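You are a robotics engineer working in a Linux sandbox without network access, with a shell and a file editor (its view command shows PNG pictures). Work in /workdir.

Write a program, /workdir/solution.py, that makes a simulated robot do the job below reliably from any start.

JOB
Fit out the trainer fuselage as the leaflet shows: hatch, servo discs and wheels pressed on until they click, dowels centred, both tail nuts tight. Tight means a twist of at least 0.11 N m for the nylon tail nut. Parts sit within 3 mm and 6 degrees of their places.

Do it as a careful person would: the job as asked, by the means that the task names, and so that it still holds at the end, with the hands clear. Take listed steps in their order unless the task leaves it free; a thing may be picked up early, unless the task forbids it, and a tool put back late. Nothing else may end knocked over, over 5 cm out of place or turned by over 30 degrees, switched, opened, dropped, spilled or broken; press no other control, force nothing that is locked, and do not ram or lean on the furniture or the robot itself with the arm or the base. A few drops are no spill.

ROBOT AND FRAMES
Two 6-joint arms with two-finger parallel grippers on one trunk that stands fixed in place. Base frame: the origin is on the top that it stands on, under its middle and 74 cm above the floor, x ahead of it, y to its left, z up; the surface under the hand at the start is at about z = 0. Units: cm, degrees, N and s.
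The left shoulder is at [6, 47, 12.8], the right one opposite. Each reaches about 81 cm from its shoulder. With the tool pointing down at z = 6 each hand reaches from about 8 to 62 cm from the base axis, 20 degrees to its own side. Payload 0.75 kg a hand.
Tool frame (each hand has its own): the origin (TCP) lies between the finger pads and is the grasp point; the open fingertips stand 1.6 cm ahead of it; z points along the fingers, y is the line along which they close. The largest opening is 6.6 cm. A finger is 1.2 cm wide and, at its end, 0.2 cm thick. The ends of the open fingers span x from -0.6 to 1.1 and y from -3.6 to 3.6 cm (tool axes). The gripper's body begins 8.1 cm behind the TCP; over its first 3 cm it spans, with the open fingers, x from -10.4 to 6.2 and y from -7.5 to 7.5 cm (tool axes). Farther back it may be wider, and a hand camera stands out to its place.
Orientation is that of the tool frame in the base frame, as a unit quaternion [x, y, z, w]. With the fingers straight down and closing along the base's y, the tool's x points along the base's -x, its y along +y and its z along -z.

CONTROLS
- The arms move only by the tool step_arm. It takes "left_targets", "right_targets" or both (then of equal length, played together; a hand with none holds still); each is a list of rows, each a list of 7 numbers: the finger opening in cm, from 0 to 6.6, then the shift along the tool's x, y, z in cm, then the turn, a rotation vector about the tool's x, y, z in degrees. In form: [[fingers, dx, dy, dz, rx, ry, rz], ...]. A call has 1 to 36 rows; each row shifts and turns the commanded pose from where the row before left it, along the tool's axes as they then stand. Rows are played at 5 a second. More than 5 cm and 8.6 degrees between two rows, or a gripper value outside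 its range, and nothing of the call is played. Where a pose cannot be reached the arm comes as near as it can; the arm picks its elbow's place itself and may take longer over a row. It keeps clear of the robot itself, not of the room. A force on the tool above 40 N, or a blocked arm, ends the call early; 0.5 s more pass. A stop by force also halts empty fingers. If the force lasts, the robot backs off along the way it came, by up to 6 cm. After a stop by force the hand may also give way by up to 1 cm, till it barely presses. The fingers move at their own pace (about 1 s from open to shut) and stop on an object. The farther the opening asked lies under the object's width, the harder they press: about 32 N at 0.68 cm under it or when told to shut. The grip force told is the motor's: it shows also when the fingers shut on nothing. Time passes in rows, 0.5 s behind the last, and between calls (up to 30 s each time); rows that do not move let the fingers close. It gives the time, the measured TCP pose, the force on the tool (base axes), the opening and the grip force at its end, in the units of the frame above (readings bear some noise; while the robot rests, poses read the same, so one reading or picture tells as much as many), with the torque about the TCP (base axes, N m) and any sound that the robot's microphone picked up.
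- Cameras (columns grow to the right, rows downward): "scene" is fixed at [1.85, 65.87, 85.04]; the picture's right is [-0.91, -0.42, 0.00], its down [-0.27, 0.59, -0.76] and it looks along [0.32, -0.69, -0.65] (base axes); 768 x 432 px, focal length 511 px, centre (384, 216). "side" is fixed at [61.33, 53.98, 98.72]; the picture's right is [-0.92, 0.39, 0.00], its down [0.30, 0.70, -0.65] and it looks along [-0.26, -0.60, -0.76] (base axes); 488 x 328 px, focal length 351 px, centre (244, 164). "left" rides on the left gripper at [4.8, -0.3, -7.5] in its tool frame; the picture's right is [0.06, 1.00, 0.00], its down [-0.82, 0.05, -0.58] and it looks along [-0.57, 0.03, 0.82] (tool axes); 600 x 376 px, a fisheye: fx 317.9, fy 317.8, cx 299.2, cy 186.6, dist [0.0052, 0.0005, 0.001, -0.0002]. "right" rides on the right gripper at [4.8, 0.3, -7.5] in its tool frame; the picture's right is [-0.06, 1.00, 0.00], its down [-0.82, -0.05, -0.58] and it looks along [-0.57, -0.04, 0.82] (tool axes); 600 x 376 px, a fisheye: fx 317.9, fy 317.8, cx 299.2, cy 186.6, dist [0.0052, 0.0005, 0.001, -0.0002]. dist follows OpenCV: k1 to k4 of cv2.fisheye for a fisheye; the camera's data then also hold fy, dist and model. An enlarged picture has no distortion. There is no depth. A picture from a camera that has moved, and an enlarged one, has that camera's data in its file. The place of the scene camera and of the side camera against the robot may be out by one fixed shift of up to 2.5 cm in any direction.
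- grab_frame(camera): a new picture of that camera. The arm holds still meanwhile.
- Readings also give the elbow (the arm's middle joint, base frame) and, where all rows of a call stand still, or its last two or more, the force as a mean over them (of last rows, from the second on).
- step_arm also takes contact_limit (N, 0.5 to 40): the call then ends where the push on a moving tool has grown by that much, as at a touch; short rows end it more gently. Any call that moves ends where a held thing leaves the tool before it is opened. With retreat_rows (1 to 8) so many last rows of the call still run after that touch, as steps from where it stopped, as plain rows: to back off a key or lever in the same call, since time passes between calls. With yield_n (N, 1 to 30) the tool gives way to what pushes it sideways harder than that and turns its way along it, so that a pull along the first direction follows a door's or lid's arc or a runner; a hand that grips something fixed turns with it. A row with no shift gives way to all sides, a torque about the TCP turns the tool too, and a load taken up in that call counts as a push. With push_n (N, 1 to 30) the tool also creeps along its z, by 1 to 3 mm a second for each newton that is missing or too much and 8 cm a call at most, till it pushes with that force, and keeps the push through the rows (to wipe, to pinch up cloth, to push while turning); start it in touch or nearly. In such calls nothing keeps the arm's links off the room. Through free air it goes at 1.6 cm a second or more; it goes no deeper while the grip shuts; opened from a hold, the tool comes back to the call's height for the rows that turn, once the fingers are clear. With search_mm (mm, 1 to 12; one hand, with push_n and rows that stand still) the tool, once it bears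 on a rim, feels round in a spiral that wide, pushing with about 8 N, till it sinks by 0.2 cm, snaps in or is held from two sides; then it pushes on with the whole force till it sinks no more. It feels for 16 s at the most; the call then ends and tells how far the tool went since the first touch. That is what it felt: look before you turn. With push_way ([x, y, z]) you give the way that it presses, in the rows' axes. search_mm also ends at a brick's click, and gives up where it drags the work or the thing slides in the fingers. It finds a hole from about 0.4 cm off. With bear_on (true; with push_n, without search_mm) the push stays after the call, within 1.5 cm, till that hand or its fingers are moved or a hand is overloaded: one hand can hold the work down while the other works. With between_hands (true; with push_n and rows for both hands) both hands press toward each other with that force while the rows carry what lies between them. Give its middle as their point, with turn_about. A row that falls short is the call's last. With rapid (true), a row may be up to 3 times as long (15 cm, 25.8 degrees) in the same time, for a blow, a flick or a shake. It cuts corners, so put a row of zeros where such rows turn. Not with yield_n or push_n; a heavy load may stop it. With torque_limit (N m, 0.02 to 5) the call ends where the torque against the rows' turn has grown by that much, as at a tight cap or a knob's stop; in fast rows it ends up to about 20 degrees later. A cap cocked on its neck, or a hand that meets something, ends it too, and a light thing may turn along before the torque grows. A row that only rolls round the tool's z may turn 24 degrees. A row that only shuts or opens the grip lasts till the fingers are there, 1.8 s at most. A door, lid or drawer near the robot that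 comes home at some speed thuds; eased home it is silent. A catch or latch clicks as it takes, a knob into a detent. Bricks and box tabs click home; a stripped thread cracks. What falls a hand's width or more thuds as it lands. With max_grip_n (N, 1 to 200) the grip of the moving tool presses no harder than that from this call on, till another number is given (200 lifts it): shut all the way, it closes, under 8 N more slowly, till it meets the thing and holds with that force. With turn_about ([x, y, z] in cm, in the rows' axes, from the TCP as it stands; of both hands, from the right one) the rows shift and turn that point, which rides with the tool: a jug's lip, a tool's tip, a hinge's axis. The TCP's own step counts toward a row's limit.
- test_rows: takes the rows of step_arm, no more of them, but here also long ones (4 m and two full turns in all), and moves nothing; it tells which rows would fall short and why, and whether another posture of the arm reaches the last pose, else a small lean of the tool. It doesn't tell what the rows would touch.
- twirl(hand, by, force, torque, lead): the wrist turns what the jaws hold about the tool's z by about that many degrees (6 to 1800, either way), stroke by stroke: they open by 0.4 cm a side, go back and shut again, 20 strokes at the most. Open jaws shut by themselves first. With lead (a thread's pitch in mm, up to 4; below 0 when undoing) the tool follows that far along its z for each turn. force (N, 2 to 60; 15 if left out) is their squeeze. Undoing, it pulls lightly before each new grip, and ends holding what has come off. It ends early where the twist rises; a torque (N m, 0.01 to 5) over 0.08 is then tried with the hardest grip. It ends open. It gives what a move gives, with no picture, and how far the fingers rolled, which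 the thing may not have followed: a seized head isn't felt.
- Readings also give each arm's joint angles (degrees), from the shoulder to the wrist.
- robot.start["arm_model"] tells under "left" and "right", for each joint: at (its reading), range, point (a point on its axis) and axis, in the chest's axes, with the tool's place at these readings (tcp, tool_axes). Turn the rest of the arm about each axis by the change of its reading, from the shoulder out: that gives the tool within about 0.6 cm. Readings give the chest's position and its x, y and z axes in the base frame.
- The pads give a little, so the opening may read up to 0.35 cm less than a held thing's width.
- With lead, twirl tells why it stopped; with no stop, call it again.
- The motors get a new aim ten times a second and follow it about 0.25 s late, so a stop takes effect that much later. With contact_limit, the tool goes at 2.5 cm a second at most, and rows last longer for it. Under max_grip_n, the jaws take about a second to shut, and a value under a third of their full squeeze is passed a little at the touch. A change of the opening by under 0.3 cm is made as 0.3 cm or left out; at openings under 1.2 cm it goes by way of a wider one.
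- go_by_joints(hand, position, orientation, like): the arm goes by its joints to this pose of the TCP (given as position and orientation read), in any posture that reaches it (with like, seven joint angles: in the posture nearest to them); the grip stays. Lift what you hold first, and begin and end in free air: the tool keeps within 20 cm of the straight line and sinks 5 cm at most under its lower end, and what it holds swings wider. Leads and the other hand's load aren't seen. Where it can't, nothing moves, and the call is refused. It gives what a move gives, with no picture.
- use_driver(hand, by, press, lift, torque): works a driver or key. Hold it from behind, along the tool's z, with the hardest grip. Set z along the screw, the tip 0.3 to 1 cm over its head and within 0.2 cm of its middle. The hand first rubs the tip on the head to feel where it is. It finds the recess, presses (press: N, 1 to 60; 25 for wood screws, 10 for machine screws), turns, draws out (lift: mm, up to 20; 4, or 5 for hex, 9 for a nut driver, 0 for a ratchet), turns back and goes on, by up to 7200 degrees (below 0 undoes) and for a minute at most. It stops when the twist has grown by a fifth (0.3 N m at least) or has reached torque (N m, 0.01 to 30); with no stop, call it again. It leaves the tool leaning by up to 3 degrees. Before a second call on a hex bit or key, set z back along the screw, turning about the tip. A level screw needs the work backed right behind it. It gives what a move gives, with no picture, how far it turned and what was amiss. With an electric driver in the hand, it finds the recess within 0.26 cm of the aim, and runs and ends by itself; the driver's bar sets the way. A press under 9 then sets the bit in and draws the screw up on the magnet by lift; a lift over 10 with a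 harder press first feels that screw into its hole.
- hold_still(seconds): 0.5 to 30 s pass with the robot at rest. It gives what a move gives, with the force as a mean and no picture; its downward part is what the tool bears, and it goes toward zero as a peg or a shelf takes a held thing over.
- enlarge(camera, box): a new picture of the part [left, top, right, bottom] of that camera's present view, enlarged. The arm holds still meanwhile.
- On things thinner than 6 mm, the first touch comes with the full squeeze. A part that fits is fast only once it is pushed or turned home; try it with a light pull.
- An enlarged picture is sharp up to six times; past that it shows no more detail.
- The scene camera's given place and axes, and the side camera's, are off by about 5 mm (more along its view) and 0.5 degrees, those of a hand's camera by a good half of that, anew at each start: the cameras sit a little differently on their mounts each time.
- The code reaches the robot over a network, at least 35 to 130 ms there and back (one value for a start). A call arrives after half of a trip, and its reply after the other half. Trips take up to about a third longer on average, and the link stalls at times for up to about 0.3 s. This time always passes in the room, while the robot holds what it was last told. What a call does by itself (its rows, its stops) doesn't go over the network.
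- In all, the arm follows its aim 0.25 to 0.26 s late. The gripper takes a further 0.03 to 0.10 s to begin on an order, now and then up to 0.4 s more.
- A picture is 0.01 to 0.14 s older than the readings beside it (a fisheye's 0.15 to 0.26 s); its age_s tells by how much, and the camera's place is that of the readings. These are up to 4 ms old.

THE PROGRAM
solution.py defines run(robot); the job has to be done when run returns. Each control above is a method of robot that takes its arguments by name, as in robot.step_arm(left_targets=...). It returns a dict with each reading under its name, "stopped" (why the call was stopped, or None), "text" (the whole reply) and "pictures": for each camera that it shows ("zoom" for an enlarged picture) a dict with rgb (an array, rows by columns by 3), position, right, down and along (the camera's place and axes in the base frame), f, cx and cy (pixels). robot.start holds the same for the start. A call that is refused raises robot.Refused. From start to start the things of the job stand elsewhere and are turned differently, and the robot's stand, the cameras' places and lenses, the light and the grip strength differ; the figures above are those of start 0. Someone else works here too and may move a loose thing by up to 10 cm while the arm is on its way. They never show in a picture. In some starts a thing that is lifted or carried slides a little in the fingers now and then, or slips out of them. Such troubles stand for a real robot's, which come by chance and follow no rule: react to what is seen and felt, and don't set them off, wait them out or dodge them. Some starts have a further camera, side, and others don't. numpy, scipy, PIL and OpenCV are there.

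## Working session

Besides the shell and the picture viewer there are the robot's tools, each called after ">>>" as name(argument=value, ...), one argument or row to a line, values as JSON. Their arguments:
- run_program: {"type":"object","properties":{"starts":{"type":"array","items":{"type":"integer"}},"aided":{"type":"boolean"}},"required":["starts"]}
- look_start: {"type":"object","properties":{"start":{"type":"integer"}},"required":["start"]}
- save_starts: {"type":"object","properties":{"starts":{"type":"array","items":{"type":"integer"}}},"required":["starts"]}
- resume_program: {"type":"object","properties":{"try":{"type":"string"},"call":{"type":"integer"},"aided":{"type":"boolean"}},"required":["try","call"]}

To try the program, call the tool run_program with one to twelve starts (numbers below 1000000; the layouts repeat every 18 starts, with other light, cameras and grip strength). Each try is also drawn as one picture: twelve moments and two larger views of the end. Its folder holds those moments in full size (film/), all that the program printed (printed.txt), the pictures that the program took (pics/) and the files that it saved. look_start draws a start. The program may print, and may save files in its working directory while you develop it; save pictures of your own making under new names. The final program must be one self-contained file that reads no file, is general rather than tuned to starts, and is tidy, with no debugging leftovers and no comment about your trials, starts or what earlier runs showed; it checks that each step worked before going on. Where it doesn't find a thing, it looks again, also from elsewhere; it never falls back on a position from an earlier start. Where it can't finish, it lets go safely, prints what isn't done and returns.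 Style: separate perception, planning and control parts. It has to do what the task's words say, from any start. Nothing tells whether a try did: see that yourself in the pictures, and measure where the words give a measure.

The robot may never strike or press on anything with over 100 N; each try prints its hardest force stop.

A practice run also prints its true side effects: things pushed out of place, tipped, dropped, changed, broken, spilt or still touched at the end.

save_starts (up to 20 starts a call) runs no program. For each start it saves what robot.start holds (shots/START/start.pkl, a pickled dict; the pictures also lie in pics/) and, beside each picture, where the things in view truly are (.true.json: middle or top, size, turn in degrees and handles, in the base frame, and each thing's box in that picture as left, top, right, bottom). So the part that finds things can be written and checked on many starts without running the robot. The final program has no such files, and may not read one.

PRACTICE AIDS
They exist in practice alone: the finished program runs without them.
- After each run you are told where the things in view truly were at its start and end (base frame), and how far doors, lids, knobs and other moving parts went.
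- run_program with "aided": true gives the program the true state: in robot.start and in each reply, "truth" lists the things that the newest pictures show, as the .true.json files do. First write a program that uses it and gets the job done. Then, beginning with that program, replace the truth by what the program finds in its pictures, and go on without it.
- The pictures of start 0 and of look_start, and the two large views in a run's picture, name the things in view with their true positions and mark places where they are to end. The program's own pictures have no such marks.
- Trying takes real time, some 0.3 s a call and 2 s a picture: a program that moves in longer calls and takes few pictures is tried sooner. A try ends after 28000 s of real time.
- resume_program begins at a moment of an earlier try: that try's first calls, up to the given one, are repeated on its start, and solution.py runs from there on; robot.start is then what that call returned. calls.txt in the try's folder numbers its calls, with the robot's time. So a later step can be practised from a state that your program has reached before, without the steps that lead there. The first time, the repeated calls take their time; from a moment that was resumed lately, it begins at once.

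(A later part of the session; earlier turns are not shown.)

```bash
cd /workdir && cat src/40_fit.py src/42_detect.py
```

```text
# ======================================================================================================
# PERCEPTION: fitting the outline of a shape to pictures
# ======================================================================================================
class Picture:
    """A distortion-free picture with its lens data and the camera's pose as it is read."""

    def __init__(self, data):
        self.rgb, self.f, self.centre = data["rgb"], float(data["f"]), np.array([data["cx"], data["cy"]]) - 0.5
        self.size = np.array(self.rgb.shape[1::-1])
        axes = Rotation.from_matrix(np.array([data["right"], data["down"], data["along"]]).T).as_matrix()
        self.camera = pose(data["position"], axes)
        self.levels = {}

    def project(self, points):
        return points[..., :2] / np.maximum(points[..., 2:], 1e-3) * self.f + self.centre

    def rays(self, pixels):
        return np.concatenate([(pixels - self.centre) / self.f, np.ones(pixels.shape[:-1] + (1,))], axis=-1)

    def contains(self, pixels, margin=0):
        return np.all((pixels >= margin) & (pixels <= self.size - 1 - margin), axis=-1)

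    def read(self, pixels, blur):
        """Colours at these pixels (rows x columns x 2) of the picture blurred by that much."""
        if blur not in self.levels:
            self.levels[blur] = cv2.GaussianBlur(self.rgb.astype(np.float32), (0, 0), blur)
        return cv2.remap(self.levels[blur], pixels.astype(np.float32), None, cv2.INTER_LINEAR, borderMode=cv2.BORDER_REPLICATE)


def tone(log_colours):
    """Log colours as brightness and two hue values, the hue weighted as the more dependable."""
    return log_colours @ np.array([[0.33, 0.9, 0.5], [0.34, -0.9, 0.5], [0.33, 0.0, -1.0]], np.float32)


class Outline:
    """Points on the visible edges of solids (given in the camera's frame), with the change of colour due at each."""

    def __init__(self, picture, solids, count, scale=1.0):
        ends, source = [np.zeros((0, 2, 3))], [np.zeros((0, 3), int)]
        for index, solid in enumerate(solids):
            if solid.traced:
                facing = (solid.planes[:, 3] > 0)[solid.sides]
                pairs = solid.ends[(facing[:, 0] != facing[:, 1]) | (solid.sharp & facing[:, 0])]
                ends.append(solid.points[pairs])
                source.append(np.c_[np.full(len(pairs), index), pairs])
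        ends, source = np.concatenate(ends), np.concatenate(source)
        low, high = self.clipped(picture, ends)
        along = ends[:, 1] - ends[:, 0]
        first, last = ends[:, 0] + low[:, None] * along, ends[:, 0] + high[:, None] * along
        chord = picture.project(last) - picture.project(first)
        length = np.linalg.norm(chord, axis=1) * (high > low)
        total = np.r_[0, np.cumsum(length)]
        marks = np.arange(1.0, total[-1], max(2.5 * scale, total[-1] / (3 * count)))
        edge = np.searchsorted(total, marks) - 1
        share = (marks - total[edge]) / length[edge]
        share = share * first[edge, 2] / (share * first[edge, 2] + (1 - share) * last[edge, 2])
        share = low[edge] + share * (high - low)[edge]
        points = ends[edge, 0] + share[:, None] * along[edge]
        pixels, normals = picture.project(points), unit(chord[edge] @ [[0, 1], [-1, 0]])
        rays = picture.rays(np.concatenate([pixels, pixels + 1.2 * scale * normals, pixels - 1.2 * scale * normals]))
        depth, paint, face = (np.array(np.split(a, 3)) for a in cast(solids, rays))
        depth = np.minimum(depth, 1e3)
        gap = np.abs(np.sum(face[1] * (rays[2 * len(points):] * depth[2][:, None] - points), axis=1))
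        crease = (np.sum(face[1] * face[2], axis=1) < 0.7) | (gap > 0.3)
        visible = (depth[0] > points[:, 2] - 0.04) & (depth[1:].min(0) > points[:, 2] - 0.5)
        keep = visible & ((paint[1] != paint[2]) | crease)
        change = tone(LOG_COLOURS[paint[1]] - LOG_COLOURS[paint[2]]) * [0.6, 1, 1]
        contrast = np.linalg.norm(change, axis=1)
        self.known = ((contrast > 0.12) & ~CHANGEABLE[paint[1]] & ~CHANGEABLE[paint[2]])[keep]
        self.weight = np.where(self.known, np.clip(0.5 + contrast[keep], 0, 1), 0.45)
        self.change, self.source, self.share = unit(change)[keep], source[edge][keep], share[keep]
        self.picture, self.points, self.pixels, self.normals = picture, points[keep], pixels[keep], normals[keep]

    @staticmethod
    def clipped(picture, ends):
        """The stretch of each edge that lies in the picture."""
        (left, top, _), (right, bottom, _) = picture.rays(np.array([[3.0, 3.0], picture.size - 4.0]))
        inside = ends @ np.array([[1, 0, -left], [-1, 0, right], [0, 1, -top], [0, -1, bottom]]).T
        slope = inside[:, 1] - inside[:, 0]
        slope[slope == 0] = 1e-12
        crossing = -inside[:, 0] / slope
        return np.where(slope > 0, crossing, 0).max(1).clip(0, 1), np.where(slope < 0, crossing, 1).min(1).clip(0, 1)

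    def gradient(self):
        """Pixels that each point moves across its edge, per centimetre along the camera's axes."""
        flat = self.normals * self.picture.f / self.points[:, 2:]
        return np.c_[flat, -np.sum(flat * self.points[:, :2], axis=1) / self.points[:, 2]]

    def jacobian(self):
        gradient = self.gradient()
        return np.c_[gradient, np.cross(self.points, gradient)]

    def response(self, reach, scale):
        """How much the picture looks like the due edge at whole steps of `scale` pixels to either side."""
        steps = np.arange(-reach - 1, reach + 2) * scale
        pixels = self.pixels[:, None] + steps[:, None] * self.normals[:, None]
        tangent = (self.normals @ [[0, 1], [-1, 0]])[:, None] * scale
        colours = sum(self.picture.read(pixels + side * tangent, 0.7 * scale) for side in (-1, 0, 1)) / 3
        rise = tone((colours[:, 2:] - colours[:, :-2]) / (colours[:, 1:-1].mean(2, keepdims=True) + 20))
        plain = tone(colours[:, 2:] - colours[:, :-2])
        signed = np.einsum("ijk,ik->ij", rise, self.change)
        size = np.linalg.norm(rise, axis=2)
        strength = np.where(self.known[:, None], np.maximum(signed, 0.12 * size), size)
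        sharpness = np.linalg.norm(plain, axis=2)
        return strength / (strength + 0.07) * self.picture.contains(pixels[:, 1:-1], 1), sharpness


class Evidence:
    """The edges found across an outline's points: for each point, the best few offsets and their scores."""

    def __init__(self, outline, reach, scale):
        score, sharpness = outline.response(reach, scale)
        middle, before, after = sharpness[:, 1:-1], sharpness[:, :-2], sharpness[:, 2:]
        peaks = np.where((middle >= before) & (middle > after), score[:, 1:-1], 0)
        peaks = np.clip((peaks - 0.15) / 0.7, 0, 1)
        order = np.argsort(-peaks, axis=1)[:, :8]
        take = lambda values: np.take_along_axis(values, order, 1)
        vertex = 0.5 * (take(before) - take(after)) / np.minimum(take(before + after - 2 * middle), -1e-6)
        self.offsets = (order + 1 - reach + vertex.clip(-0.5, 0.5)) * scale
        self.scores = take(peaks)

    def match(self, predicted, width):
        """For each point the edge that goes best with the predicted offset, and how well."""
        merit = self.scores * np.exp(-0.5 * ((self.offsets - predicted[:, None]) / width[:, None]) ** 2)
        best, rows = merit.argmax(1), np.arange(len(merit))
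        return self.offsets[rows, best], merit[rows, best]


class Fit:
    """A pose in the camera's frame, its covariance, and the share of the outline that the pictures bear out."""

    def __init__(self, found, covariance, quality=0.0, count=0, surprise=0.0):
        self.pose, self.covariance, self.quality, self.count, self.surprise = found, covariance, quality, count, surprise

    def spread(self, point):
        """Deviation of the place of a point of the shape, in centimetres."""
        return np.sqrt(np.trace(carried(self.covariance, shift(*-apply(self.pose, point)))[:3, :3]))


def search(design, evidence, weight, scale):
    """Promising starts, in units of the prior's deviations, from a grid over its most telling directions."""
    _, sizes, axes = np.linalg.svd(design, full_matrices=False)
    sizes = sizes / np.sqrt(len(design))
    step = 1.5 * scale
    while np.prod(2 * np.floor(2.8 * sizes / step) + 1) > 6000:
        step *= 1.15
    ticks = [np.arange(-n, n + 1) * step / max(size, 1e-9) for size in sizes for n in [int(2.8 * size / step)]]
    grid = np.array(list(itertools.product(*ticks))) @ axes
    grid = grid[np.sum(grid ** 2, axis=1) < 13]
    some = np.arange(0, len(design), 1 + len(design) // 300)
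    reach = int(np.abs(evidence.offsets).max() / scale) + 3
    offsets = np.arange(-reach, reach + 1) * scale
    field = (evidence.scores[some, :, None] * np.exp(-0.5 * ((evidence.offsets[some, :, None] - offsets) / step) ** 2)).max(1)
    cells = np.rint(grid @ design[some].T / scale).astype(int).clip(-reach, reach) + reach
    merit = field[np.arange(len(some)), cells] @ weight[some] / weight[some].sum() - 0.003 * np.sum(grid ** 2, axis=1)
    starts = []
    for index in np.argsort(-merit)[:200]:
        if len(starts) < 6 and all(np.sqrt(np.mean((design @ (grid[index] - s)) ** 2)) > 2 * step for s in starts):
            starts.append(grid[index])
    return starts, step


def settle(design, evidence, weight, start, prior_offset, widths, noise):
    """Robust least squares from a start; gives the step, its information matrix and each point's merit."""
    step = start
    for width in widths:
        offsets, merit = evidence.match(design @ step, width * np.ones(len(design)))
        share = weight * merit / noise ** 2
        information = design.T @ (design * share[:, None]) + np.eye(len(step))
        step = np.linalg.solve(information, design.T @ (share * offsets) - prior_offset)
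    return step, information, evidence.match(design @ step, widths[-1] * np.ones(len(design)))[1]


def fit(pictures, solids, guess, covariance, others=(), count=450):
    """Fits solids to pictures taken from one place. `guess` is their pose in the camera's frame, `covariance` that of
    a twist in that frame, and `others` are solids in that frame which may hide them or lie behind them."""
    values, vectors = np.linalg.eigh(covariance)
    root = vectors * np.sqrt(np.maximum(values, 1e-14))
    others = placed(others, np.eye(4), traced=False)
    found, state, left, result = guess, np.zeros(6), np.eye(6), Fit(guess, covariance)
    calm = 0
    for _ in range(9):
        scene = placed(solids, found) + others
        outlines = [o for o in (Outline(p, scene, count) for p in pictures) if len(o.points)]
        if sum(len(o.points) for o in outlines) < 15:
            return Fit(guess, covariance)
        design = np.vstack([o.jacobian() for o in outlines]) @ root
        motion = np.sqrt(np.mean(np.sum((design @ left) ** 2, axis=1)))
        scale = 1 if motion < 6 else 2 if motion < 20 else 3 if motion < 40 else 5
        reach = int(np.clip(3.2 * motion / scale + 4, 5, 60))
        parts = [Evidence(o, reach, scale) for o in outlines]
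        evidence, weight = parts[0], np.concatenate([o.weight for o in outlines])
        evidence.offsets, evidence.scores = np.vstack([e.offsets for e in parts]), np.vstack([e.scores for e in parts])
        noise = 0.35 * scale * np.sqrt(max(1.0, len(design) / 40))
        starts, width = search(design @ left, evidence, weight, scale) if motion > 2 else ([np.zeros(6)], 1.5)
        widths = np.geomspace(1.3 * width, 0.9 * scale, 7)
        trials = [settle(design, evidence, weight, left @ start, state, widths, noise) for start in starts]
        step, information, merit = max(trials, key=lambda t: t[2] @ weight / weight.sum() - 0.004 * np.sum((state + t[0]) ** 2))
        state = state + step
        found = twist_pose(root @ step) @ found
        moved = np.sqrt(np.mean((design @ step) ** 2))
        result = Fit(found, root @ np.linalg.inv(information) @ root.T, merit @ weight / weight.sum(), len(design), np.linalg.norm(state))
        calm = calm + 1 if scale == 1 and moved < 1.0 else 0
        if calm >= 2 or (calm and moved < 0.25):
            break
        left = left * min(0.6, max(0.3 * moved, 0.7 * scale) / max(motion, 1e-6))
    return result


# ======================================================================================================
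# PERCEPTION: noticing things by their colours
# ======================================================================================================
WORK_AREA = np.array([[END_WALL, BACK_WALL], [TAPE_LINE + 2, 46]])


def within(points, area):
    return np.all((points[..., :2] > area[0]) & (points[..., :2] < area[1]), axis=-1)


class Colouring:
    """How much each pixel looks like each colour of the kit, once the light is judged from the mat."""

    def __init__(self, picture, camera, hiding=()):
        """`camera` is the camera's pose over the table; what the solids `hiding` (in its frame) cover is left out."""
        self.picture, self.camera, self.palette, self.maps = picture, camera, tone(LOG_COLOURS), {}
        self.clear = np.ones(picture.rgb.shape[:2], np.uint8)
        for solid in hiding:
            if solid.points[:, 2].max() > 1:
                corners = picture.project(np.maximum(solid.points, [-np.inf, -np.inf, 1]))
                cv2.fillConvexPoly(self.clear, cv2.convexHull(corners.astype(np.int32)), 0)
        tones = tone(np.log(cv2.GaussianBlur(picture.rgb.astype(np.float32), (0, 0), 1.0) + 20))
        coarse = tones[::6, ::6]
        spots = self.spot(np.stack(np.meshgrid(*[np.arange(0, n, 6) for n in picture.size]), axis=-1), 0)
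        table = within(spots, WORK_AREA) & (self.clear[::6, ::6] > 0)
        mat = self.commonest(coarse[table] if table.sum() > 200 else coarse.reshape(-1, 3), self.palette[0])
        bare = np.exp(-0.5 * np.sum(((coarse - mat) / [0.3, 0.03, 0.04]) ** 2, axis=2))
        light = cv2.GaussianBlur(bare[..., None] * (coarse - mat), (0, 0), 9) / (cv2.GaussianBlur(bare, (0, 0), 9)[..., None] + 0.02)
        change = tones - cv2.resize((mat + light).astype(np.float32), tuple(picture.size))
        self.tones = change + self.palette[0].astype(np.float32)
        bright, green, blue = np.moveaxis(cv2.GaussianBlur(change, (0, 0), 1.0), -1, 0)
        misfit = (bright / np.where(bright > 0, 0.3, 0.9)) ** 2 + (green / 0.05) ** 2 + (blue / np.where(blue > 0, 0.08, 0.25)) ** 2
        self.ground = 1 / (1 + misfit ** 3)

    def spot(self, pixels, height):
        """Where the rays through these pixels come down to that height."""
        rays = self.picture.rays(pixels) @ self.camera[:3, :3].T
        return self.camera[:3, 3] + rays * (height - self.camera[2, 3]) / np.minimum(rays[..., 2:], -1e-3)

    @staticmethod
    def commonest(tones, usual):
        trials, voters = tones[::1 + len(tones) // 200], tones[::1 + len(tones) // 1500]
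        votes = np.exp(-0.5 * np.sum(((trials[:, None] - voters) / [0.15, 0.025, 0.03]) ** 2, axis=2)).sum(1)
        best = trials[np.argmax(votes * np.exp(-0.5 * np.sum(((trials - usual) / [0.6, 0.1, 0.25]) ** 2, axis=1)))]
        weights = np.exp(-0.5 * np.sum(((tones - best) / [0.2, 0.03, 0.04]) ** 2, axis=1))
        return weights @ tones / weights.sum()

    def likeness(self, colour):
        """From 0 to 1 for each pixel; the more a colour stands out from the mat, the more it may vary."""
        if colour not in self.maps:
            contrast = np.abs(self.palette[colour] - self.palette[0])
            spread = np.array([0.2, 0.05, 0.06]) + [0.25, 0.22, 0.22] * np.r_[contrast[0], [np.hypot(*contrast[1:])] * 2]
            misfit = ((self.tones - self.palette[colour]) / (spread * (2.2 if CHANGEABLE[colour] else 1))).astype(np.float32)
            self.maps[colour] = (1 - self.ground) / (1 + (np.einsum("ijk,ijk->ij", misfit, misfit) / 5) ** 3)
        return self.maps[colour]


class Template:
    """The colours due at points of a thing, as seen from a place, and the points round it that lie off it."""

    def __init__(self, kind, eye, count=200):
        view = pose(eye, Rotation.align_vectors([kind.centre - eye], [UP])[0].as_matrix())
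        corners = apply(inverse(view), kind.points)
        flat, distance = corners[:, :2] / corners[:, 2:], np.linalg.norm(kind.centre - eye)
        rim = 0.6 / distance
        low, high = flat.min(0) - 1.2 * rim, flat.max(0) + 1.2 * rim
        step = min(np.sqrt(np.prod(high - low)) / 24, 0.5 / distance)
        grid = np.stack(np.meshgrid(np.arange(low[0], high[0], step), np.arange(low[1], high[1], step)), axis=-1)
        rays = np.c_[grid.reshape(-1, 2), np.ones(grid[..., 0].size)]
        depth, paint, _ = cast(placed(kind.solids, inverse(view)), rays)
        hit = np.isfinite(depth)
        gap, nearest = ndimage.distance_transform_edt(~hit.reshape(grid.shape[:2]), return_indices=True)
        nearest = np.ravel_multi_index(nearest, gap.shape).ravel()
        groups = np.where(hit, paint + 1, 0)
        keep = np.nonzero((gap.ravel() * step <= rim * 1.01) & ~(hit & DULL[paint]))[0]
        chance = np.bincount(groups[keep])[groups[keep]] ** -0.5
        keep = RANDOM.choice(keep, count, p=chance / chance.sum())
        self.points = apply(view, rays[keep] * depth[nearest[keep], None])
        self.colours, self.inside = paint[nearest[keep]], hit[keep]

    def scores(self, colouring, poses, least_seen=0.85):
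        """From 0 to 1, for the thing at each of these poses over the table."""
        picture, views = colouring.picture, inverse(colouring.camera) @ poses
        pixels = picture.project(self.points @ views[:, :3, :3].transpose(0, 2, 1) + views[:, None, :3, 3])
        columns, rows = np.moveaxis(np.rint(pixels).clip(0, picture.size - 1).astype(int), -1, 0)
        seen = picture.contains(pixels) & (colouring.clear[rows, columns] > 0)
        likeness = np.empty(seen.shape)
        for colour in np.unique(self.colours):
            some = self.colours == colour
            likeness[:, some] = colouring.likeness(colour)[rows[:, some], columns[:, some]]
        inside, outside = seen & self.inside, seen & ~self.inside
        filled = np.sum(likeness * inside, axis=1) / (inside.sum(1) + 1)
        spilt = np.sum((0.6 * likeness + 0.4 - 0.4 * colouring.ground[rows, columns]) * outside, axis=1) / (outside.sum(1) + 1)
        return filled * (1 - spilt) * np.minimum(1, seen.mean(1) / least_seen)


def on_table(places):
    """Poses from rows of x, y and heading."""
    poses = np.tile(np.eye(4), (len(places), 1, 1))
    poses[:, :3, :3] = Rotation.from_rotvec(np.radians(places[:, 2:]) * UP).as_matrix()
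    poses[:, :2, 3] = places[:, :2]
    return poses


def climb(score, place, spread):
    """A random search for the best x, y and heading near a place, in steps along the thing's own axes."""
    for shrink in (1, 1, 0.7, 0.5, 0.35, 0.2):
        steps = RANDOM.normal(size=(50, 3)) * (RANDOM.random((50, 3)) < 0.6) * spread * shrink
        places = np.vstack([place, place + apply(spin("z", place[2]), steps)])
        values = score(places)
        place = places[values.argmax()]
    return values.max(), place


def blobs(colouring, colour, area):
    """Pixels where about that many square pixels of a colour lie together."""
    likeness = colouring.likeness(colour) * colouring.clear
    _, _, stats, centres = cv2.connectedComponentsWithStats((likeness > 0.5).astype(np.uint8))
    misfit = np.abs(np.log(stats[1:, cv2.CC_STAT_AREA] / area))
    found = [centres[1 + i] for i in np.argsort(misfit)[:10] if misfit[i] < 1.5]
    small, width = cv2.resize(likeness, None, fx=0.25, fy=0.25, interpolation=cv2.INTER_AREA), np.sqrt(area) / 12
    peaks = cv2.GaussianBlur(small, (0, 0), width) - cv2.GaussianBlur(small, (0, 0), 2.5 * width)
    rows, columns = np.nonzero((peaks == ndimage.maximum_filter(peaks, 2 * int(2 * width) + 1)) & (peaks > 0.15))
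    for index in np.argsort(-peaks[rows, columns])[:5]:
        pixel = np.array([columns[index], rows[index]]) * 4 + 1.5
        if all(np.linalg.norm(pixel - other) > 0.5 * np.sqrt(area) for other in found):
            found.append(pixel)
    return found


def notice(kind, rest, colouring):
    """Scores and poses of what looks like this kind, lying on the table in that way."""
    camera, eye, found = colouring.camera, colouring.camera[:3, 3], []
    height = apply(rest, kind.centre)[2]
    area = kind.marked_area * (colouring.picture.f * camera[2, 2] / (eye[2] - height)) ** 2
    for pixel in blobs(colouring, kind.mark, area):
        spot = colouring.spot(pixel, height)
        if not within(spot, WORK_AREA):
            continue
        trials = []
        for turn in np.arange(0, kind.period or 1, 20 if kind.radius < 5 else 12) - kind.period / 2:
            start = shift(*spot[:2]) @ spin("z", turn) @ rest
            template = Template(kind, apply(inverse(start), eye))
            score = lambda places, template=template: template.scores(colouring, on_table(places) @ rest)
            marks = apply(start, template.points[template.inside & (template.colours == kind.mark)])
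            if len(marks):
                marks = np.vstack([marks.mean(0), marks[:24]])
                moves = colouring.spot(pixel, marks[:, 2:]) - marks
                places = np.c_[spot[:2] + moves[:, :2], np.full(len(marks), turn)]
                values = score(places)
                trials.append((values.max(), score, places[values.argmax()]))
        spread = np.r_[0.2 + 0.07 * np.ptp(apply(rest, kind.points), axis=0)[:2], 6]
        best = [climb(score, place, spread) for value, score, place in sorted(trials, key=lambda t: -t[0])[:4] if value > 0.15]
        found += [(value, shift(x, y) @ spin("z", wrap(turn, kind.period or 1)) @ rest) for value, (x, y, turn) in best if value > 0.35]
    return sorted(found, key=lambda f: -f[0])


def notice_fuselage(colouring, reach, hiding=()):
    """The pose of what looks most like the fuselage, or like a good part of it, within an x, y and heading."""
    ticks = [np.arange(-size, size + 0.1, step) for size, step in zip(reach, (1.5, 1.5, 4))]
    places, view = np.array(list(itertools.product(*ticks))), inverse(colouring.camera)
    template = Template(FUSELAGE, FUSELAGE.centre + 100 * unit(colouring.camera[:3, 3] - FUSELAGE.centre), 600)
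    score = lambda some: template.scores(colouring, on_table(some), 0.25)
    values = np.concatenate([score(some) for some in np.array_split(places, 1 + len(places) // 300)])
    found = []
    for _ in range(5):
        start = places[values.argmax()]
        values[np.linalg.norm(places[:, :2] - start[:2], axis=1) < 3.1] = 0
        value, place = climb(score, start, np.array([0.8, 0.8, 1.5]))
        where = on_table(place[None])[0]
        leeway = doubt(0.4, 2) + doubt([1, 1, 0.5], [0, 0, 2], view @ where @ pose(FUSELAGE.centre))
        found.append((value * fit([colouring.picture], FUSELAGE.solids, view @ where, leeway, hiding).quality, where))
    return max(found, key=lambda f: f[0])[1]
```

```bash
cd /workdir && cat src/44_calibration.py src/46_scene.py dev/trace.py dev/x1.py dev/pr.py dev/show.py dev/plantest.py dev/why.py dev/sub.py dev/resume.py; ls runs/024
```

```text
# ======================================================================================================
# PERCEPTION: where the hands truly are. From here on, poses are in the fuselage's frame.
# ======================================================================================================
SIDES = ("left", "right")


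def read_pose(readings, side):
    return pose(readings[side + "_position"], Rotation.from_quat(readings[side + "_orientation"]).as_matrix())


def twist_spread(centimetres, degrees):
    return np.r_[[centimetres] * 3, [np.radians(degrees)] * 3]


class Calibration:
    """A Kalman filter over the fuselage's x, y and heading and, for each arm, its joint offsets, its camera's mount,
    its footing, and a remainder that holds only near the posture in which it was seen."""
    OFFSETS, MOUNT, FOOTING, REMAINDER = np.arange(24).reshape(4, 6)
    ARM_SPREAD = np.r_[0.8, 0.4, 0.4, 2.5, 2.5, 2.5, twist_spread(0.3, 0.3), twist_spread(0.1, 0.12), twist_spread(0.06, 0.13)]

    def __init__(self, start):
        self.arms = {side: Kinematics(start, side) for side in SIDES}
        self.drawn_mounts = {side: inverse(read_pose(start, side)) @ Picture(start["pictures"][side]).camera for side in SIDES}
        self.first = {"left": 3, "right": 27}
        self.postures = {side: np.zeros(6) for side in SIDES}
        self.state = np.r_[42.0, 12.0, 90.0, np.zeros(48)]
        self.covariance = np.diag(np.r_[1.5, 1.5, 2, self.ARM_SPREAD, self.ARM_SPREAD] ** 2)

    @property
    def fuselage(self):
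        """Its pose in the robot's base frame."""
        return shift(*self.state[:2]) @ spin("z", self.state[2])

    def move_fuselage(self, change):
        found = self.fuselage @ change
        self.state[:3] = *found[:2, 3], heading(found)

    def value(self, side, part):
        return self.state[self.first[side] + part]

    def mount(self, side):
        return twist_pose(self.value(side, self.MOUNT)) @ self.drawn_mounts[side]

    def base(self, side):
        shoulder = pose(self.arms[side].shoulder)
        return inverse(self.fuselage) @ shoulder @ twist_pose(self.value(side, self.FOOTING)) @ inverse(shoulder)

    def links(self, side, joints):
        """The true frames of the joints and, last, of the tool, at these joint readings."""
        frames = self.base(side) @ np.array(self.arms[side].frames(joints + self.value(side, self.OFFSETS)))
        frames[-1] = frames[-1] @ twist_pose(self.value(side, self.REMAINDER))
        return frames

    def tool(self, side, joints):
        return self.links(side, joints)[-1]

    def joints(self, side, tools):
        """The joint readings at which the tool truly has these poses."""
        bare = inverse(self.base(side)) @ tools @ inverse(twist_pose(self.value(side, self.REMAINDER)))
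        return self.arms[side].solve(bare) - self.value(side, self.OFFSETS)

    def arrive(self, side, joints):
        """Lets the remainder fade with the way that the arm has gone."""
        kept = np.exp(-np.linalg.norm(joints - self.postures[side]) / 60)
        slots, self.postures[side] = self.first[side] + self.REMAINDER, joints
        self.state[slots] *= kept
        self.covariance[slots] *= kept
        self.covariance[:, slots] *= kept
        self.covariance[slots, slots] += (1 - kept ** 2) * self.ARM_SPREAD[self.REMAINDER] ** 2

    def scene_effect(self, side, joints):
        """How a change of the state moves the fuselage and the table in the camera's frame."""
        arm, tool = self.arms[side], self.fuselage @ self.tool(side, joints)
        effect = np.zeros((6, len(self.state)))
        effect[:, :3] = adjoint(pose(self.fuselage[:3, 3]))[:, [0, 1, 5]] * [1, 1, np.radians(1)]
        effect[:, self.first[side]:][:, :24] = -np.c_[
            arm.twists(joints + self.value(side, self.OFFSETS)), adjoint(tool), adjoint(pose(arm.shoulder)), adjoint(tool)]
        return adjoint(inverse(tool @ self.mount(side))) @ effect

    def finger_effect(self, side):
        effect = np.zeros((6, len(self.state)))
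        effect[:, self.first[side] + self.MOUNT] = -adjoint(inverse(self.mount(side)))
        return effect

    def spread(self, effect):
        return effect @ self.covariance @ effect.T

    def learn(self, effect, guess, prior, found):
        """Takes in a fit that began from this guess and covariance."""
        gain = self.covariance @ effect.T @ np.linalg.inv(prior)
        self.state = self.state + gain @ pose_twist(found.pose @ inverse(guess))
        self.covariance = self.covariance + gain @ (found.covariance - prior) @ gain.T
        self.covariance += np.diag(np.r_[0, 0, 0, 0.01 * self.ARM_SPREAD, 0.01 * self.ARM_SPREAD] ** 2)


# ======================================================================================================
# PERCEPTION: the things on the bench, and what one picture tells about them
# ======================================================================================================
KIT = {TANK: 1, HATCH: 1, PACK: 1, RECEIVER: 1, SERVO: 3, DISC: 3, DOWEL: 2, TAILPLANE: 1, FIN: 1, NUT: 2, WHEEL: 2}
BENCH = [solid.prepare() for solid in bench_shape()]
OVERHEAD = [solid for solid in FUSELAGE.solids if solid.points[:, 2].min() > 2.5]


class Thing:
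    def __init__(self, kind, where, merit=1.0):
        self.kind, self.pose, self.merit = kind, where, merit

    @property
    def centre(self):
        return apply(self.pose, self.kind.centre)

    def solids(self):
        return placed(self.kind.solids, self.pose)

    def leeway(self, centimetres, degrees):
        """The covariance of its pose if it may have shifted and turned that much on the table."""
        return doubt([centimetres, centimetres, 0.03], [0.3, 0.3, degrees if self.kind.period else 0.1], pose(self.centre))

    def footprint(self):
        return cv2.convexHull(apply(self.pose, self.kind.points)[:, :2].astype(np.float32))

    def overlaps(self, other):
        if np.linalg.norm(self.centre - other.centre) > self.kind.radius + other.kind.radius:
            return False
        first, second = self.footprint(), other.footprint()
        return cv2.intersectConvexConvex(first, second)[0] > 0.15 * min(cv2.contourArea(first), cv2.contourArea(second))


class Scene:
    def __init__(self):
        self.loose, self.fitted, self.stands = [], [], []

    def solids(self, without=None):
        return self.stands + [solid for thing in self.loose + self.fitted if thing is not without for solid in thing.solids()]

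    def missing(self, kind):
        return KIT[kind] - sum(thing.kind is kind for thing in self.loose + self.fitted)

    def adopt(self, candidates):
        """Takes the likeliest of these for the things that are missing; each place is explained only once."""
        adopted = []
        for thing in sorted(candidates, key=lambda c: -c.merit * c.kind.radius ** 0.15):
            if self.missing(thing.kind) and not any(thing.overlaps(other) for other in self.loose):
                self.loose.append(thing)
                adopted.append(thing)
        return adopted


class Sight:
    """A picture from a hand's camera."""

    def __init__(self, calibration, side, data, opening):
        self.calibration, self.side, self.picture, self.opening = calibration, side, Picture(data), opening
        self.joints = calibration.arms[side].solve(self.picture.camera @ inverse(calibration.drawn_mounts[side]))
        calibration.arrive(side, self.joints)
        self.carried = []

    @property
    def camera(self):
        return self.calibration.tool(self.side, self.joints) @ self.calibration.mount(self.side)

    def hand(self):
        """The fingers and their load, in the camera's frame."""
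        return placed(finger_shape(self.opening) + self.carried, inverse(self.calibration.mount(self.side)))

    def colouring(self, hiding=()):
        return Colouring(self.picture, self.camera, self.hand() + placed(hiding, inverse(self.camera)))

    def shows(self, thing):
        """Whether a thing lies in the picture, hidden neither by the hand nor by the fuselage."""
        points = apply(inverse(self.camera) @ thing.pose, thing.kind.points[::1 + len(thing.kind.points) // 30])
        depth = cast(self.hand() + placed(FUSELAGE.solids, inverse(self.camera)), points)[0]
        return np.mean(self.picture.contains(self.picture.project(points), 5) & (depth > 0.99)) > 0.9

    def teach(self, effect, solids, guess, noise, others, least):
        prior = self.calibration.spread(effect) + noise
        found = fit([self.picture], solids, guess, prior, others)
        good = found.quality > least and found.count > 60 and found.surprise < 6.5
        if good:
            self.calibration.learn(effect, guess, prior, found)
        return good

    def fix_on_fingers(self):
        guess = inverse(self.calibration.mount(self.side))
        return self.teach(self.calibration.finger_effect(self.side), finger_shape(self.opening), guess, doubt(0.03, 0.1), [], 0.5)

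    def fix_on_fuselage(self, others=(), least=0.55):
        effect, guess = self.calibration.scene_effect(self.side, self.joints), inverse(self.camera)
        return self.teach(effect, FUSELAGE.solids, guess, doubt(0.02, 0.06), self.hand() + placed(others, guess), least)

    def measure(self, thing, covariance, others=()):
        """Fits a thing that is not held; `covariance` is that of its pose, in the fuselage's frame."""
        view = inverse(self.camera)
        prior = carried(covariance, view) + self.calibration.spread(self.calibration.scene_effect(self.side, self.joints))
        found = fit([self.picture], thing.kind.solids, view @ thing.pose, prior,
                    self.hand() + placed(FUSELAGE.solids + list(others), view), 300)
        found.pose, found.covariance = self.camera @ found.pose, carried(found.covariance, self.camera)
        return found

    def measure_held(self, kind, hold, covariance, others=()):
        """Fits a held thing; its pose `hold` and the covariance are in the tool's frame."""
        mount = self.calibration.mount(self.side)
        found = fit([self.picture], kind.solids, inverse(mount) @ hold, carried(covariance, inverse(mount)),
                    self.hand() + placed(FUSELAGE.solids + list(others), inverse(self.camera)))
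        found.pose, found.covariance = mount @ found.pose, carried(found.covariance, mount)
        return found

    def candidates(self, kinds):
        """What may be things of these kinds on the table."""
        colouring, found = self.colouring(OVERHEAD), []
        for kind in kinds:
            for rest in kind.rests:
                tried = []
                for score, where in notice(kind, rest, colouring):
                    thing, turn = Thing(kind, where), heading(where @ inverse(rest))
                    if any(np.linalg.norm(thing.centre - at) < 0.8 and abs(wrap(turn - way, kind.period or 1)) < 30 for at, way in tried):
                        continue
                    tried.append((thing.centre, turn))
                    seen = self.measure(thing, thing.leeway(0.3, 6))
                    if seen.quality > 0.5 and score * seen.quality > 0.3:
                        found.append(Thing(kind, seen.pose, score * seen.quality))
        return found


# ---------------------------------------------------------------- development trace
import pickle, time, traceback
np.set_printoptions(precision=2, suppress=True, linewidth=220)
LOG = []
def _wrap(cls, name, after):
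    inner = getattr(cls, name)
    def outer(self, *a, **k):
        r = inner(self, *a, **k)
        after(self, r, *a, **k)
        return r
    setattr(cls, name, outer)
def _caller(n=3):
    return "/".join(f.name for f in traceback.extract_stack()[-n - 6:-2] if f.name not in ("outer", "<lambda>", "_caller", "<module>"))
_hand_play = Hand.play
def _play(h, poses, **k):
    try: _hand_play(h, poses, **k)
    finally:
        LOG.append(dict(kind="play", by=_caller(), side=h.side, n=len(poses), options=k, joints=h.joints, aim=h.arm.solve(poses[-1] if poses else h.command), ways=h.ways.copy(),
                    tool=h.tool, fingers=h.fingers, reply={a: b for a, b in h.reply.items() if a != "pictures"}))
Hand.play = _play
def _homed(h, r, goal, way, before, *a, **k):
    LOG.append(dict(kind="homed", miss=h.miss(pose(-before * way) @ goal, (0.3, 0, 1.6)), t=h.reply["t"]))
_wrap(Hand, "creep", _homed)
_sight_init = Sight.__init__
def _init(self, cal, side, data, opening):
    _sight_init(self, cal, side, data, opening)
    self.number = sum(l["kind"] == "sight" for l in LOG)
    LOG.append(dict(kind="sight", by=_caller(), side=side, number=self.number, data={**data, "rgb": cv2.imencode(".png", data["rgb"])[1]}, opening=opening,
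                    state=cal.state.copy(), covariance=cal.covariance.copy(), camera=self.camera, truth=list(TRUTH)))
Sight.__init__ = _init
_fit = fit
def fit(pictures, solids, guess, covariance, others=(), count=450):
    r = _fit(pictures, solids, guess, covariance, others, count)
    by = _caller()
    if "candidates" not in by and "notice" not in by:
        name = next((k.name for k in [FUSELAGE, *KIT] if k.solids is solids), "fingers")
        LOG.append(dict(kind="fit", by=by, name=name, guess=guess, prior=covariance, pose=r.pose, covariance=r.covariance, quality=r.quality, count=r.count,
                        surprise=r.surprise, sight=sum(l["kind"] == "sight" for l in LOG) - 1))
    return r
_print = print
def print(*a):
    LOG.append(dict(kind="print", text=" ".join(str(np.round(x, 2)) if isinstance(x, float) else str(x) for x in a)))
    if any(w in LOG[-1]["text"] for w in ("TROUBLE", "FAILED", "NOT ", "Traceback", "Error", "real", "strokes", "done", "Done")): _print(LOG[-1]["text"][:900])
import io, base64, zlib
CALLS = [0]
class Counted:
    def __init__(self, robot): self.robot, self.start, self.Refused = robot, robot.start, robot.Refused
    def __getattr__(self, name):
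        def call(**k):
            CALLS[0] += 1
            r = getattr(self.robot, name)(**k)
            if name not in ("step_arm", "enlarge", "go_by_joints"):
                LOG.append(dict(kind="call", name=name, args=k, reply={a: b for a, b in r.items() if a != "pictures"}))
            if r.get("truth"): TRUTH[:] = r["truth"]
            return r
        return call
TRUTH = []
def _shared():
    return {**{k.name: k for k in KIT}, **{"seat " + s.name: s for s in SEATS}}
def checkpoint(job, name):
    out = io.BytesIO(); p = pickle.Pickler(out); ids = {id(v): k for k, v in _shared().items()}; ids[id(job.robot)] = "robot"
    p.persistent_id = lambda o: ids.get(id(o)) or ("class " + o.__name__ if isinstance(o, type) and globals().get(o.__name__) is o and o.__module__ == __name__ else None)
    replies = {h: h.reply for h in job.hands.values()}
    for h in replies: h.reply = {a: b for a, b in h.reply.items() if a != "pictures"}
    p.dump(job)
    LOG.append(dict(kind="checkpoint", name=name, call=CALLS[0], data=zlib.compress(out.getvalue())))
def restore(robot, data=None):
    u = pickle.Unpickler(io.BytesIO(zlib.decompress(data or base64.b64decode(CHECKPOINT)))); shared = {**_shared(), "robot": robot}
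    u.persistent_load = lambda k: globals()[k[6:]] if k.startswith("class ") else shared[k]
    return u.load()
_fit_part = Job.fit_part
def _checked(job, seat):
    checkpoint(job, seat.name)
    return _fit_part(job, seat)
Job.fit_part = _checked
_run = run
def run(robot):
    began = time.time()
    import threading, ctypes
    me, done = threading.get_ident(), threading.Event()
    def watchdog():
        last, since = None, time.time()
        while not done.wait(5):
            if CALLS[0] != last: last, since = CALLS[0], time.time()
            if time.time() - began > globals().get("TIME_LIMIT", 900) or time.time() - since > 300:
                ctypes.pythonapi.PyThreadState_SetAsyncExc(ctypes.c_ulong(me), ctypes.py_object(TimeoutError))
    threading.Thread(target=watchdog, daemon=True).start()
    CALLS[0] = globals().get("FIRST_CALL", 0)
    try:
        globals().get("experiment", _run)(Counted(robot))
    except Exception:
        print(traceback.format_exc()[-700:])
    done.set()
    print("real", round(time.time() - began), "cpu", round(time.process_time()))
    pickle.dump(LOG, open("log.pkl", "wb"))
TIME_LIMIT = 1500
def experiment(robot):
    n = start_number(robot)
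    job = Job(robot); job.survey()
    for i in {6: (12, 13, 14), 5: (16, 17, 12, 13, 15), 7: (16, 17, 12, 13), 4: (12, 13, 17)}[n]:
        try: job.fit_part(SEATS[i])
        except Trouble as e: print("FAILED", e)
import sys,glob,pickle,re
for d in sorted(glob.glob(f'/workdir/runs/{sys.argv[1]}*')):
    try: L=pickle.load(open(d+'/log.pkl','rb'))
    except Exception as e: print(d,e); continue
    print('=====',d.split('/')[-1]); n=-1; t=0
    for i,l in enumerate(L):
        if l['kind']=='sight': n+=1
        if l['kind']=='play': t=l['reply']['t']
        if l['kind']=='print' and re.search(sys.argv[2] if len(sys.argv)>2 else '',l['text']): print(f'{i} s{n} t{t:.0f}',re.sub(r' +',' ',l['text'])[:220])
exec(open('/workdir/dev/common.py').read())
KN={k.name:k for k in [FUSELAGE,*KIT]}
def load(r):
    d=sorted(glob.glob(f'/workdir/runs/{r}*'))[0]; return pickle.load(open(d+'/log.pkl','rb'))
def pic(L,n):
    s=[l for l in L if l['kind']=='sight'][n]; return Picture({**s['data'],'rgb':cv2.imdecode(s['data']['rgb'],1)})
def overlay(L,n,gamma=0.8):
    p=pic(L,n); s=[l for l in L if l['kind']=='sight'][n]; img=(255*(p.rgb/255.)**gamma).astype(np.uint8)
    for l in L:
        if l['kind']=='fit' and l['sight']==n:
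            sol=KN[l['name']].solids if l['name'] in KN else finger_shape(s['opening'])
            img=draw(p,placed(sol,l['pose']),img=img,count=300,col=(255,0,255) if l['name']!='fuselage' else (0,255,0))
    img=np.ascontiguousarray(img[::-1,::-1]); cv2.putText(img,str(n),(5,20),0,.7,(255,255,0),2); return img
def text(L,a=0,b=9999):
    for i,l in enumerate(L):
        if not a<=i<b: continue
        by='/'.join(l.get('by','').split('/')[-3:])
        if l['kind']=='play':
            r=l['reply']; s=l['side']; T=l['tool']
            print(i,f"t{r['t']} {s[0]} {by} n{l['n']}",l['options'] or '','tip',apply(T,[.3,0,1.6]),'lag',l['joints']-l['aim'],''.join('-+'[int(w>0)] for w in l['ways']),'F',np.array(r[s+'_force']),f"o{r[s+'_gripper_width']}",r['stopped'] or '',r.get('heard') or '')
        elif l['kind']=='fit':
            d=inverse(l['guess'])@l['pose']; c=KN[l['name']].centre if l['name'] in KN and l['name']!='fuselage' else inverse(l['guess'])[:3,:]@[0,0,12,1]
            print(i,f"  fit s{l['sight']} {l['name']} q{l['quality']:.2f} n{l['count']} s{l['surprise']:.1f} d",apply(d,c)-c,np.degrees(turn_vector(d)))
        elif l['kind']=='checkpoint': print(i,'==',l['name'],'call',l['call'])
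        elif l['kind']=='call': print(i,l['name'],l['args'],l['reply']['text'][:l['reply']['text'].find('t: ')][:400],l['reply'].get('heard'))
        elif l['kind']=='homed': print(i,'  homed',l['miss'])
        elif l['kind']=='print': print(i,'>>',l['text'][:200])
if __name__=='__main__':
    L=load(sys.argv[1])
    if len(sys.argv)>2 and sys.argv[2]=='p': 
        ns=list(map(int,sys.argv[3:])); sheet([overlay(L,n) for n in ns],'/workdir/v/a.png',3 if len(ns)!=4 else 2,1 if len(ns)<=6 else .8,rot=False)
    else: text(L,*map(int,sys.argv[2:]))
exec(open('/workdir/dev/common.py').read())
KN={k.name:k for k in KIT}
WHEELS={6:[(13,18,-12),(21,16,-12)],7:[(12,24,-25),(20,20,-25)],0:[(13,26,22),(21,29,22)],1:[(5,26,23),(13,29,23)],2:[(12,18,37),(19,24,37)],3:[(14,27,-21),(6,30,-21)],4:[(16,26,153),(24,22,153)],5:[(7,28,29),(14,32,29)],9:[(13,20,21),(21,24,21)],10:[(7,30,-4),(15.6,29.4,-4)],11:[(12,15,5),(21,16,5)],13:[(13,18,-12),(21,16,-12)],14:[(14,18,10),(23,19,10)]}
def world(n):
    cal=Calibration(startof(n)); cal.state[:2]=ORIGIN[n]; sc=Scene()
    sc.loose=[Thing(NAMES[t['name']],inverse(fusof(n))@truepose(t)) for t in truthof(n)]+[Thing(WHEEL,shift(x,y,3.05)@spin('z',h)) for x,y,h in WHEELS.get(n,[])]
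    sc.stands=[s for t in sc.loose for s in placed(t.kind.stand,t.pose)]
    return cal,sc,Planner(cal,sc)
def tilt(T): return np.degrees(np.arccos(-T[2,2]))
if __name__=='__main__':
  for n in map(int,sys.argv[1:]):
    cal,sc,pl=world(n); o=[]; t0=time.time(); tr=0
    for seat in SEATS:
        for k in range(3):
            things=[t for t in sc.loose if t.kind is seat.kind]
            if not things: break
            try: p=pl.choose(things,seat)
            except Trouble as e: o.append(seat.name+' NONE'); break
            T=p.seated@p.grip.tool; t1=time.time()
            try: r=pl.route(p.side,cal.joints(p.side,shift(z=2.5)@p.pick()),cal.joints(p.side,p.seat.before(p.seat.clear)@T),np.vstack([hand_balls(p.grip.width),moved_balls(inverse(p.grip.tool),SKINS[seat.kind])]),p.thing)
            except Trouble: o.append('NOROUTE')
            tr+=time.time()-t1
            o.append(f"{seat.name[:2]}{'' if p.seat is seat else '>'}{p.side[0].upper()}{tilt(T):.0f}:{p.cost:.0f}"); p.thing.pose=p.seated
            if p.seat is seat: sc.loose.remove(p.thing); sc.fitted.append(p.thing); break
    print(n,ORIGIN[n],' '.join(o),f'{time.time()-t0:.0f}s/{tr:.0f}s',flush=True)
def why(room,T,opening):
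    best=(9,)
    for name,balls in [('finger',hand_balls(opening))]+[(n,skin([s],.8,0)) for n,s in zip(('rail','cam','motor','block','wrist'),gripper_shape())]:
        b=moved_balls(T,balls)
        for i,s in enumerate(room.solids):
            if np.linalg.norm(s.centre-T[:3,3])<s.radius+28:
                g=Room([s]).gap(b,best[0])
                if g<best[0]: best=(g,name,s.colour,s.centre.round(0))
    return best
def sub(p,a,b):
    p='/workdir/src/'+[f for f in __import__('os').listdir('/workdir/src') if f.startswith(str(p))][0]
    s=open(p).read(); assert s.count(a)==1,(p,s.count(a),a); open(p,'w').write(s.replace(a,b))
def between(p,a,b,new):
    p='/workdir/src/'+[f for f in __import__('os').listdir('/workdir/src') if f.startswith(str(p))][0]
    s=open(p).read(); i=s.index(a); j=s.index(b,i) if b else len(s); open(p,'w').write(s[:i]+new+s[j:])
import sys,glob,pickle,base64
d=sorted(glob.glob(f'/workdir/runs/{sys.argv[1]}*'))[0]; L=pickle.load(open(d+'/log.pkl','rb'))
c=[l for l in L if l['kind']=='checkpoint' and l['name']==sys.argv[2]][-1]
open('/workdir/dev/ck.py','w').write(f"CHECKPOINT = {base64.b64encode(c['data'])!r}\nFIRST_CALL = {c['call']}\n"); print(d,c['call'])ls: cannot access 'runs/024': No such file or directory
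```

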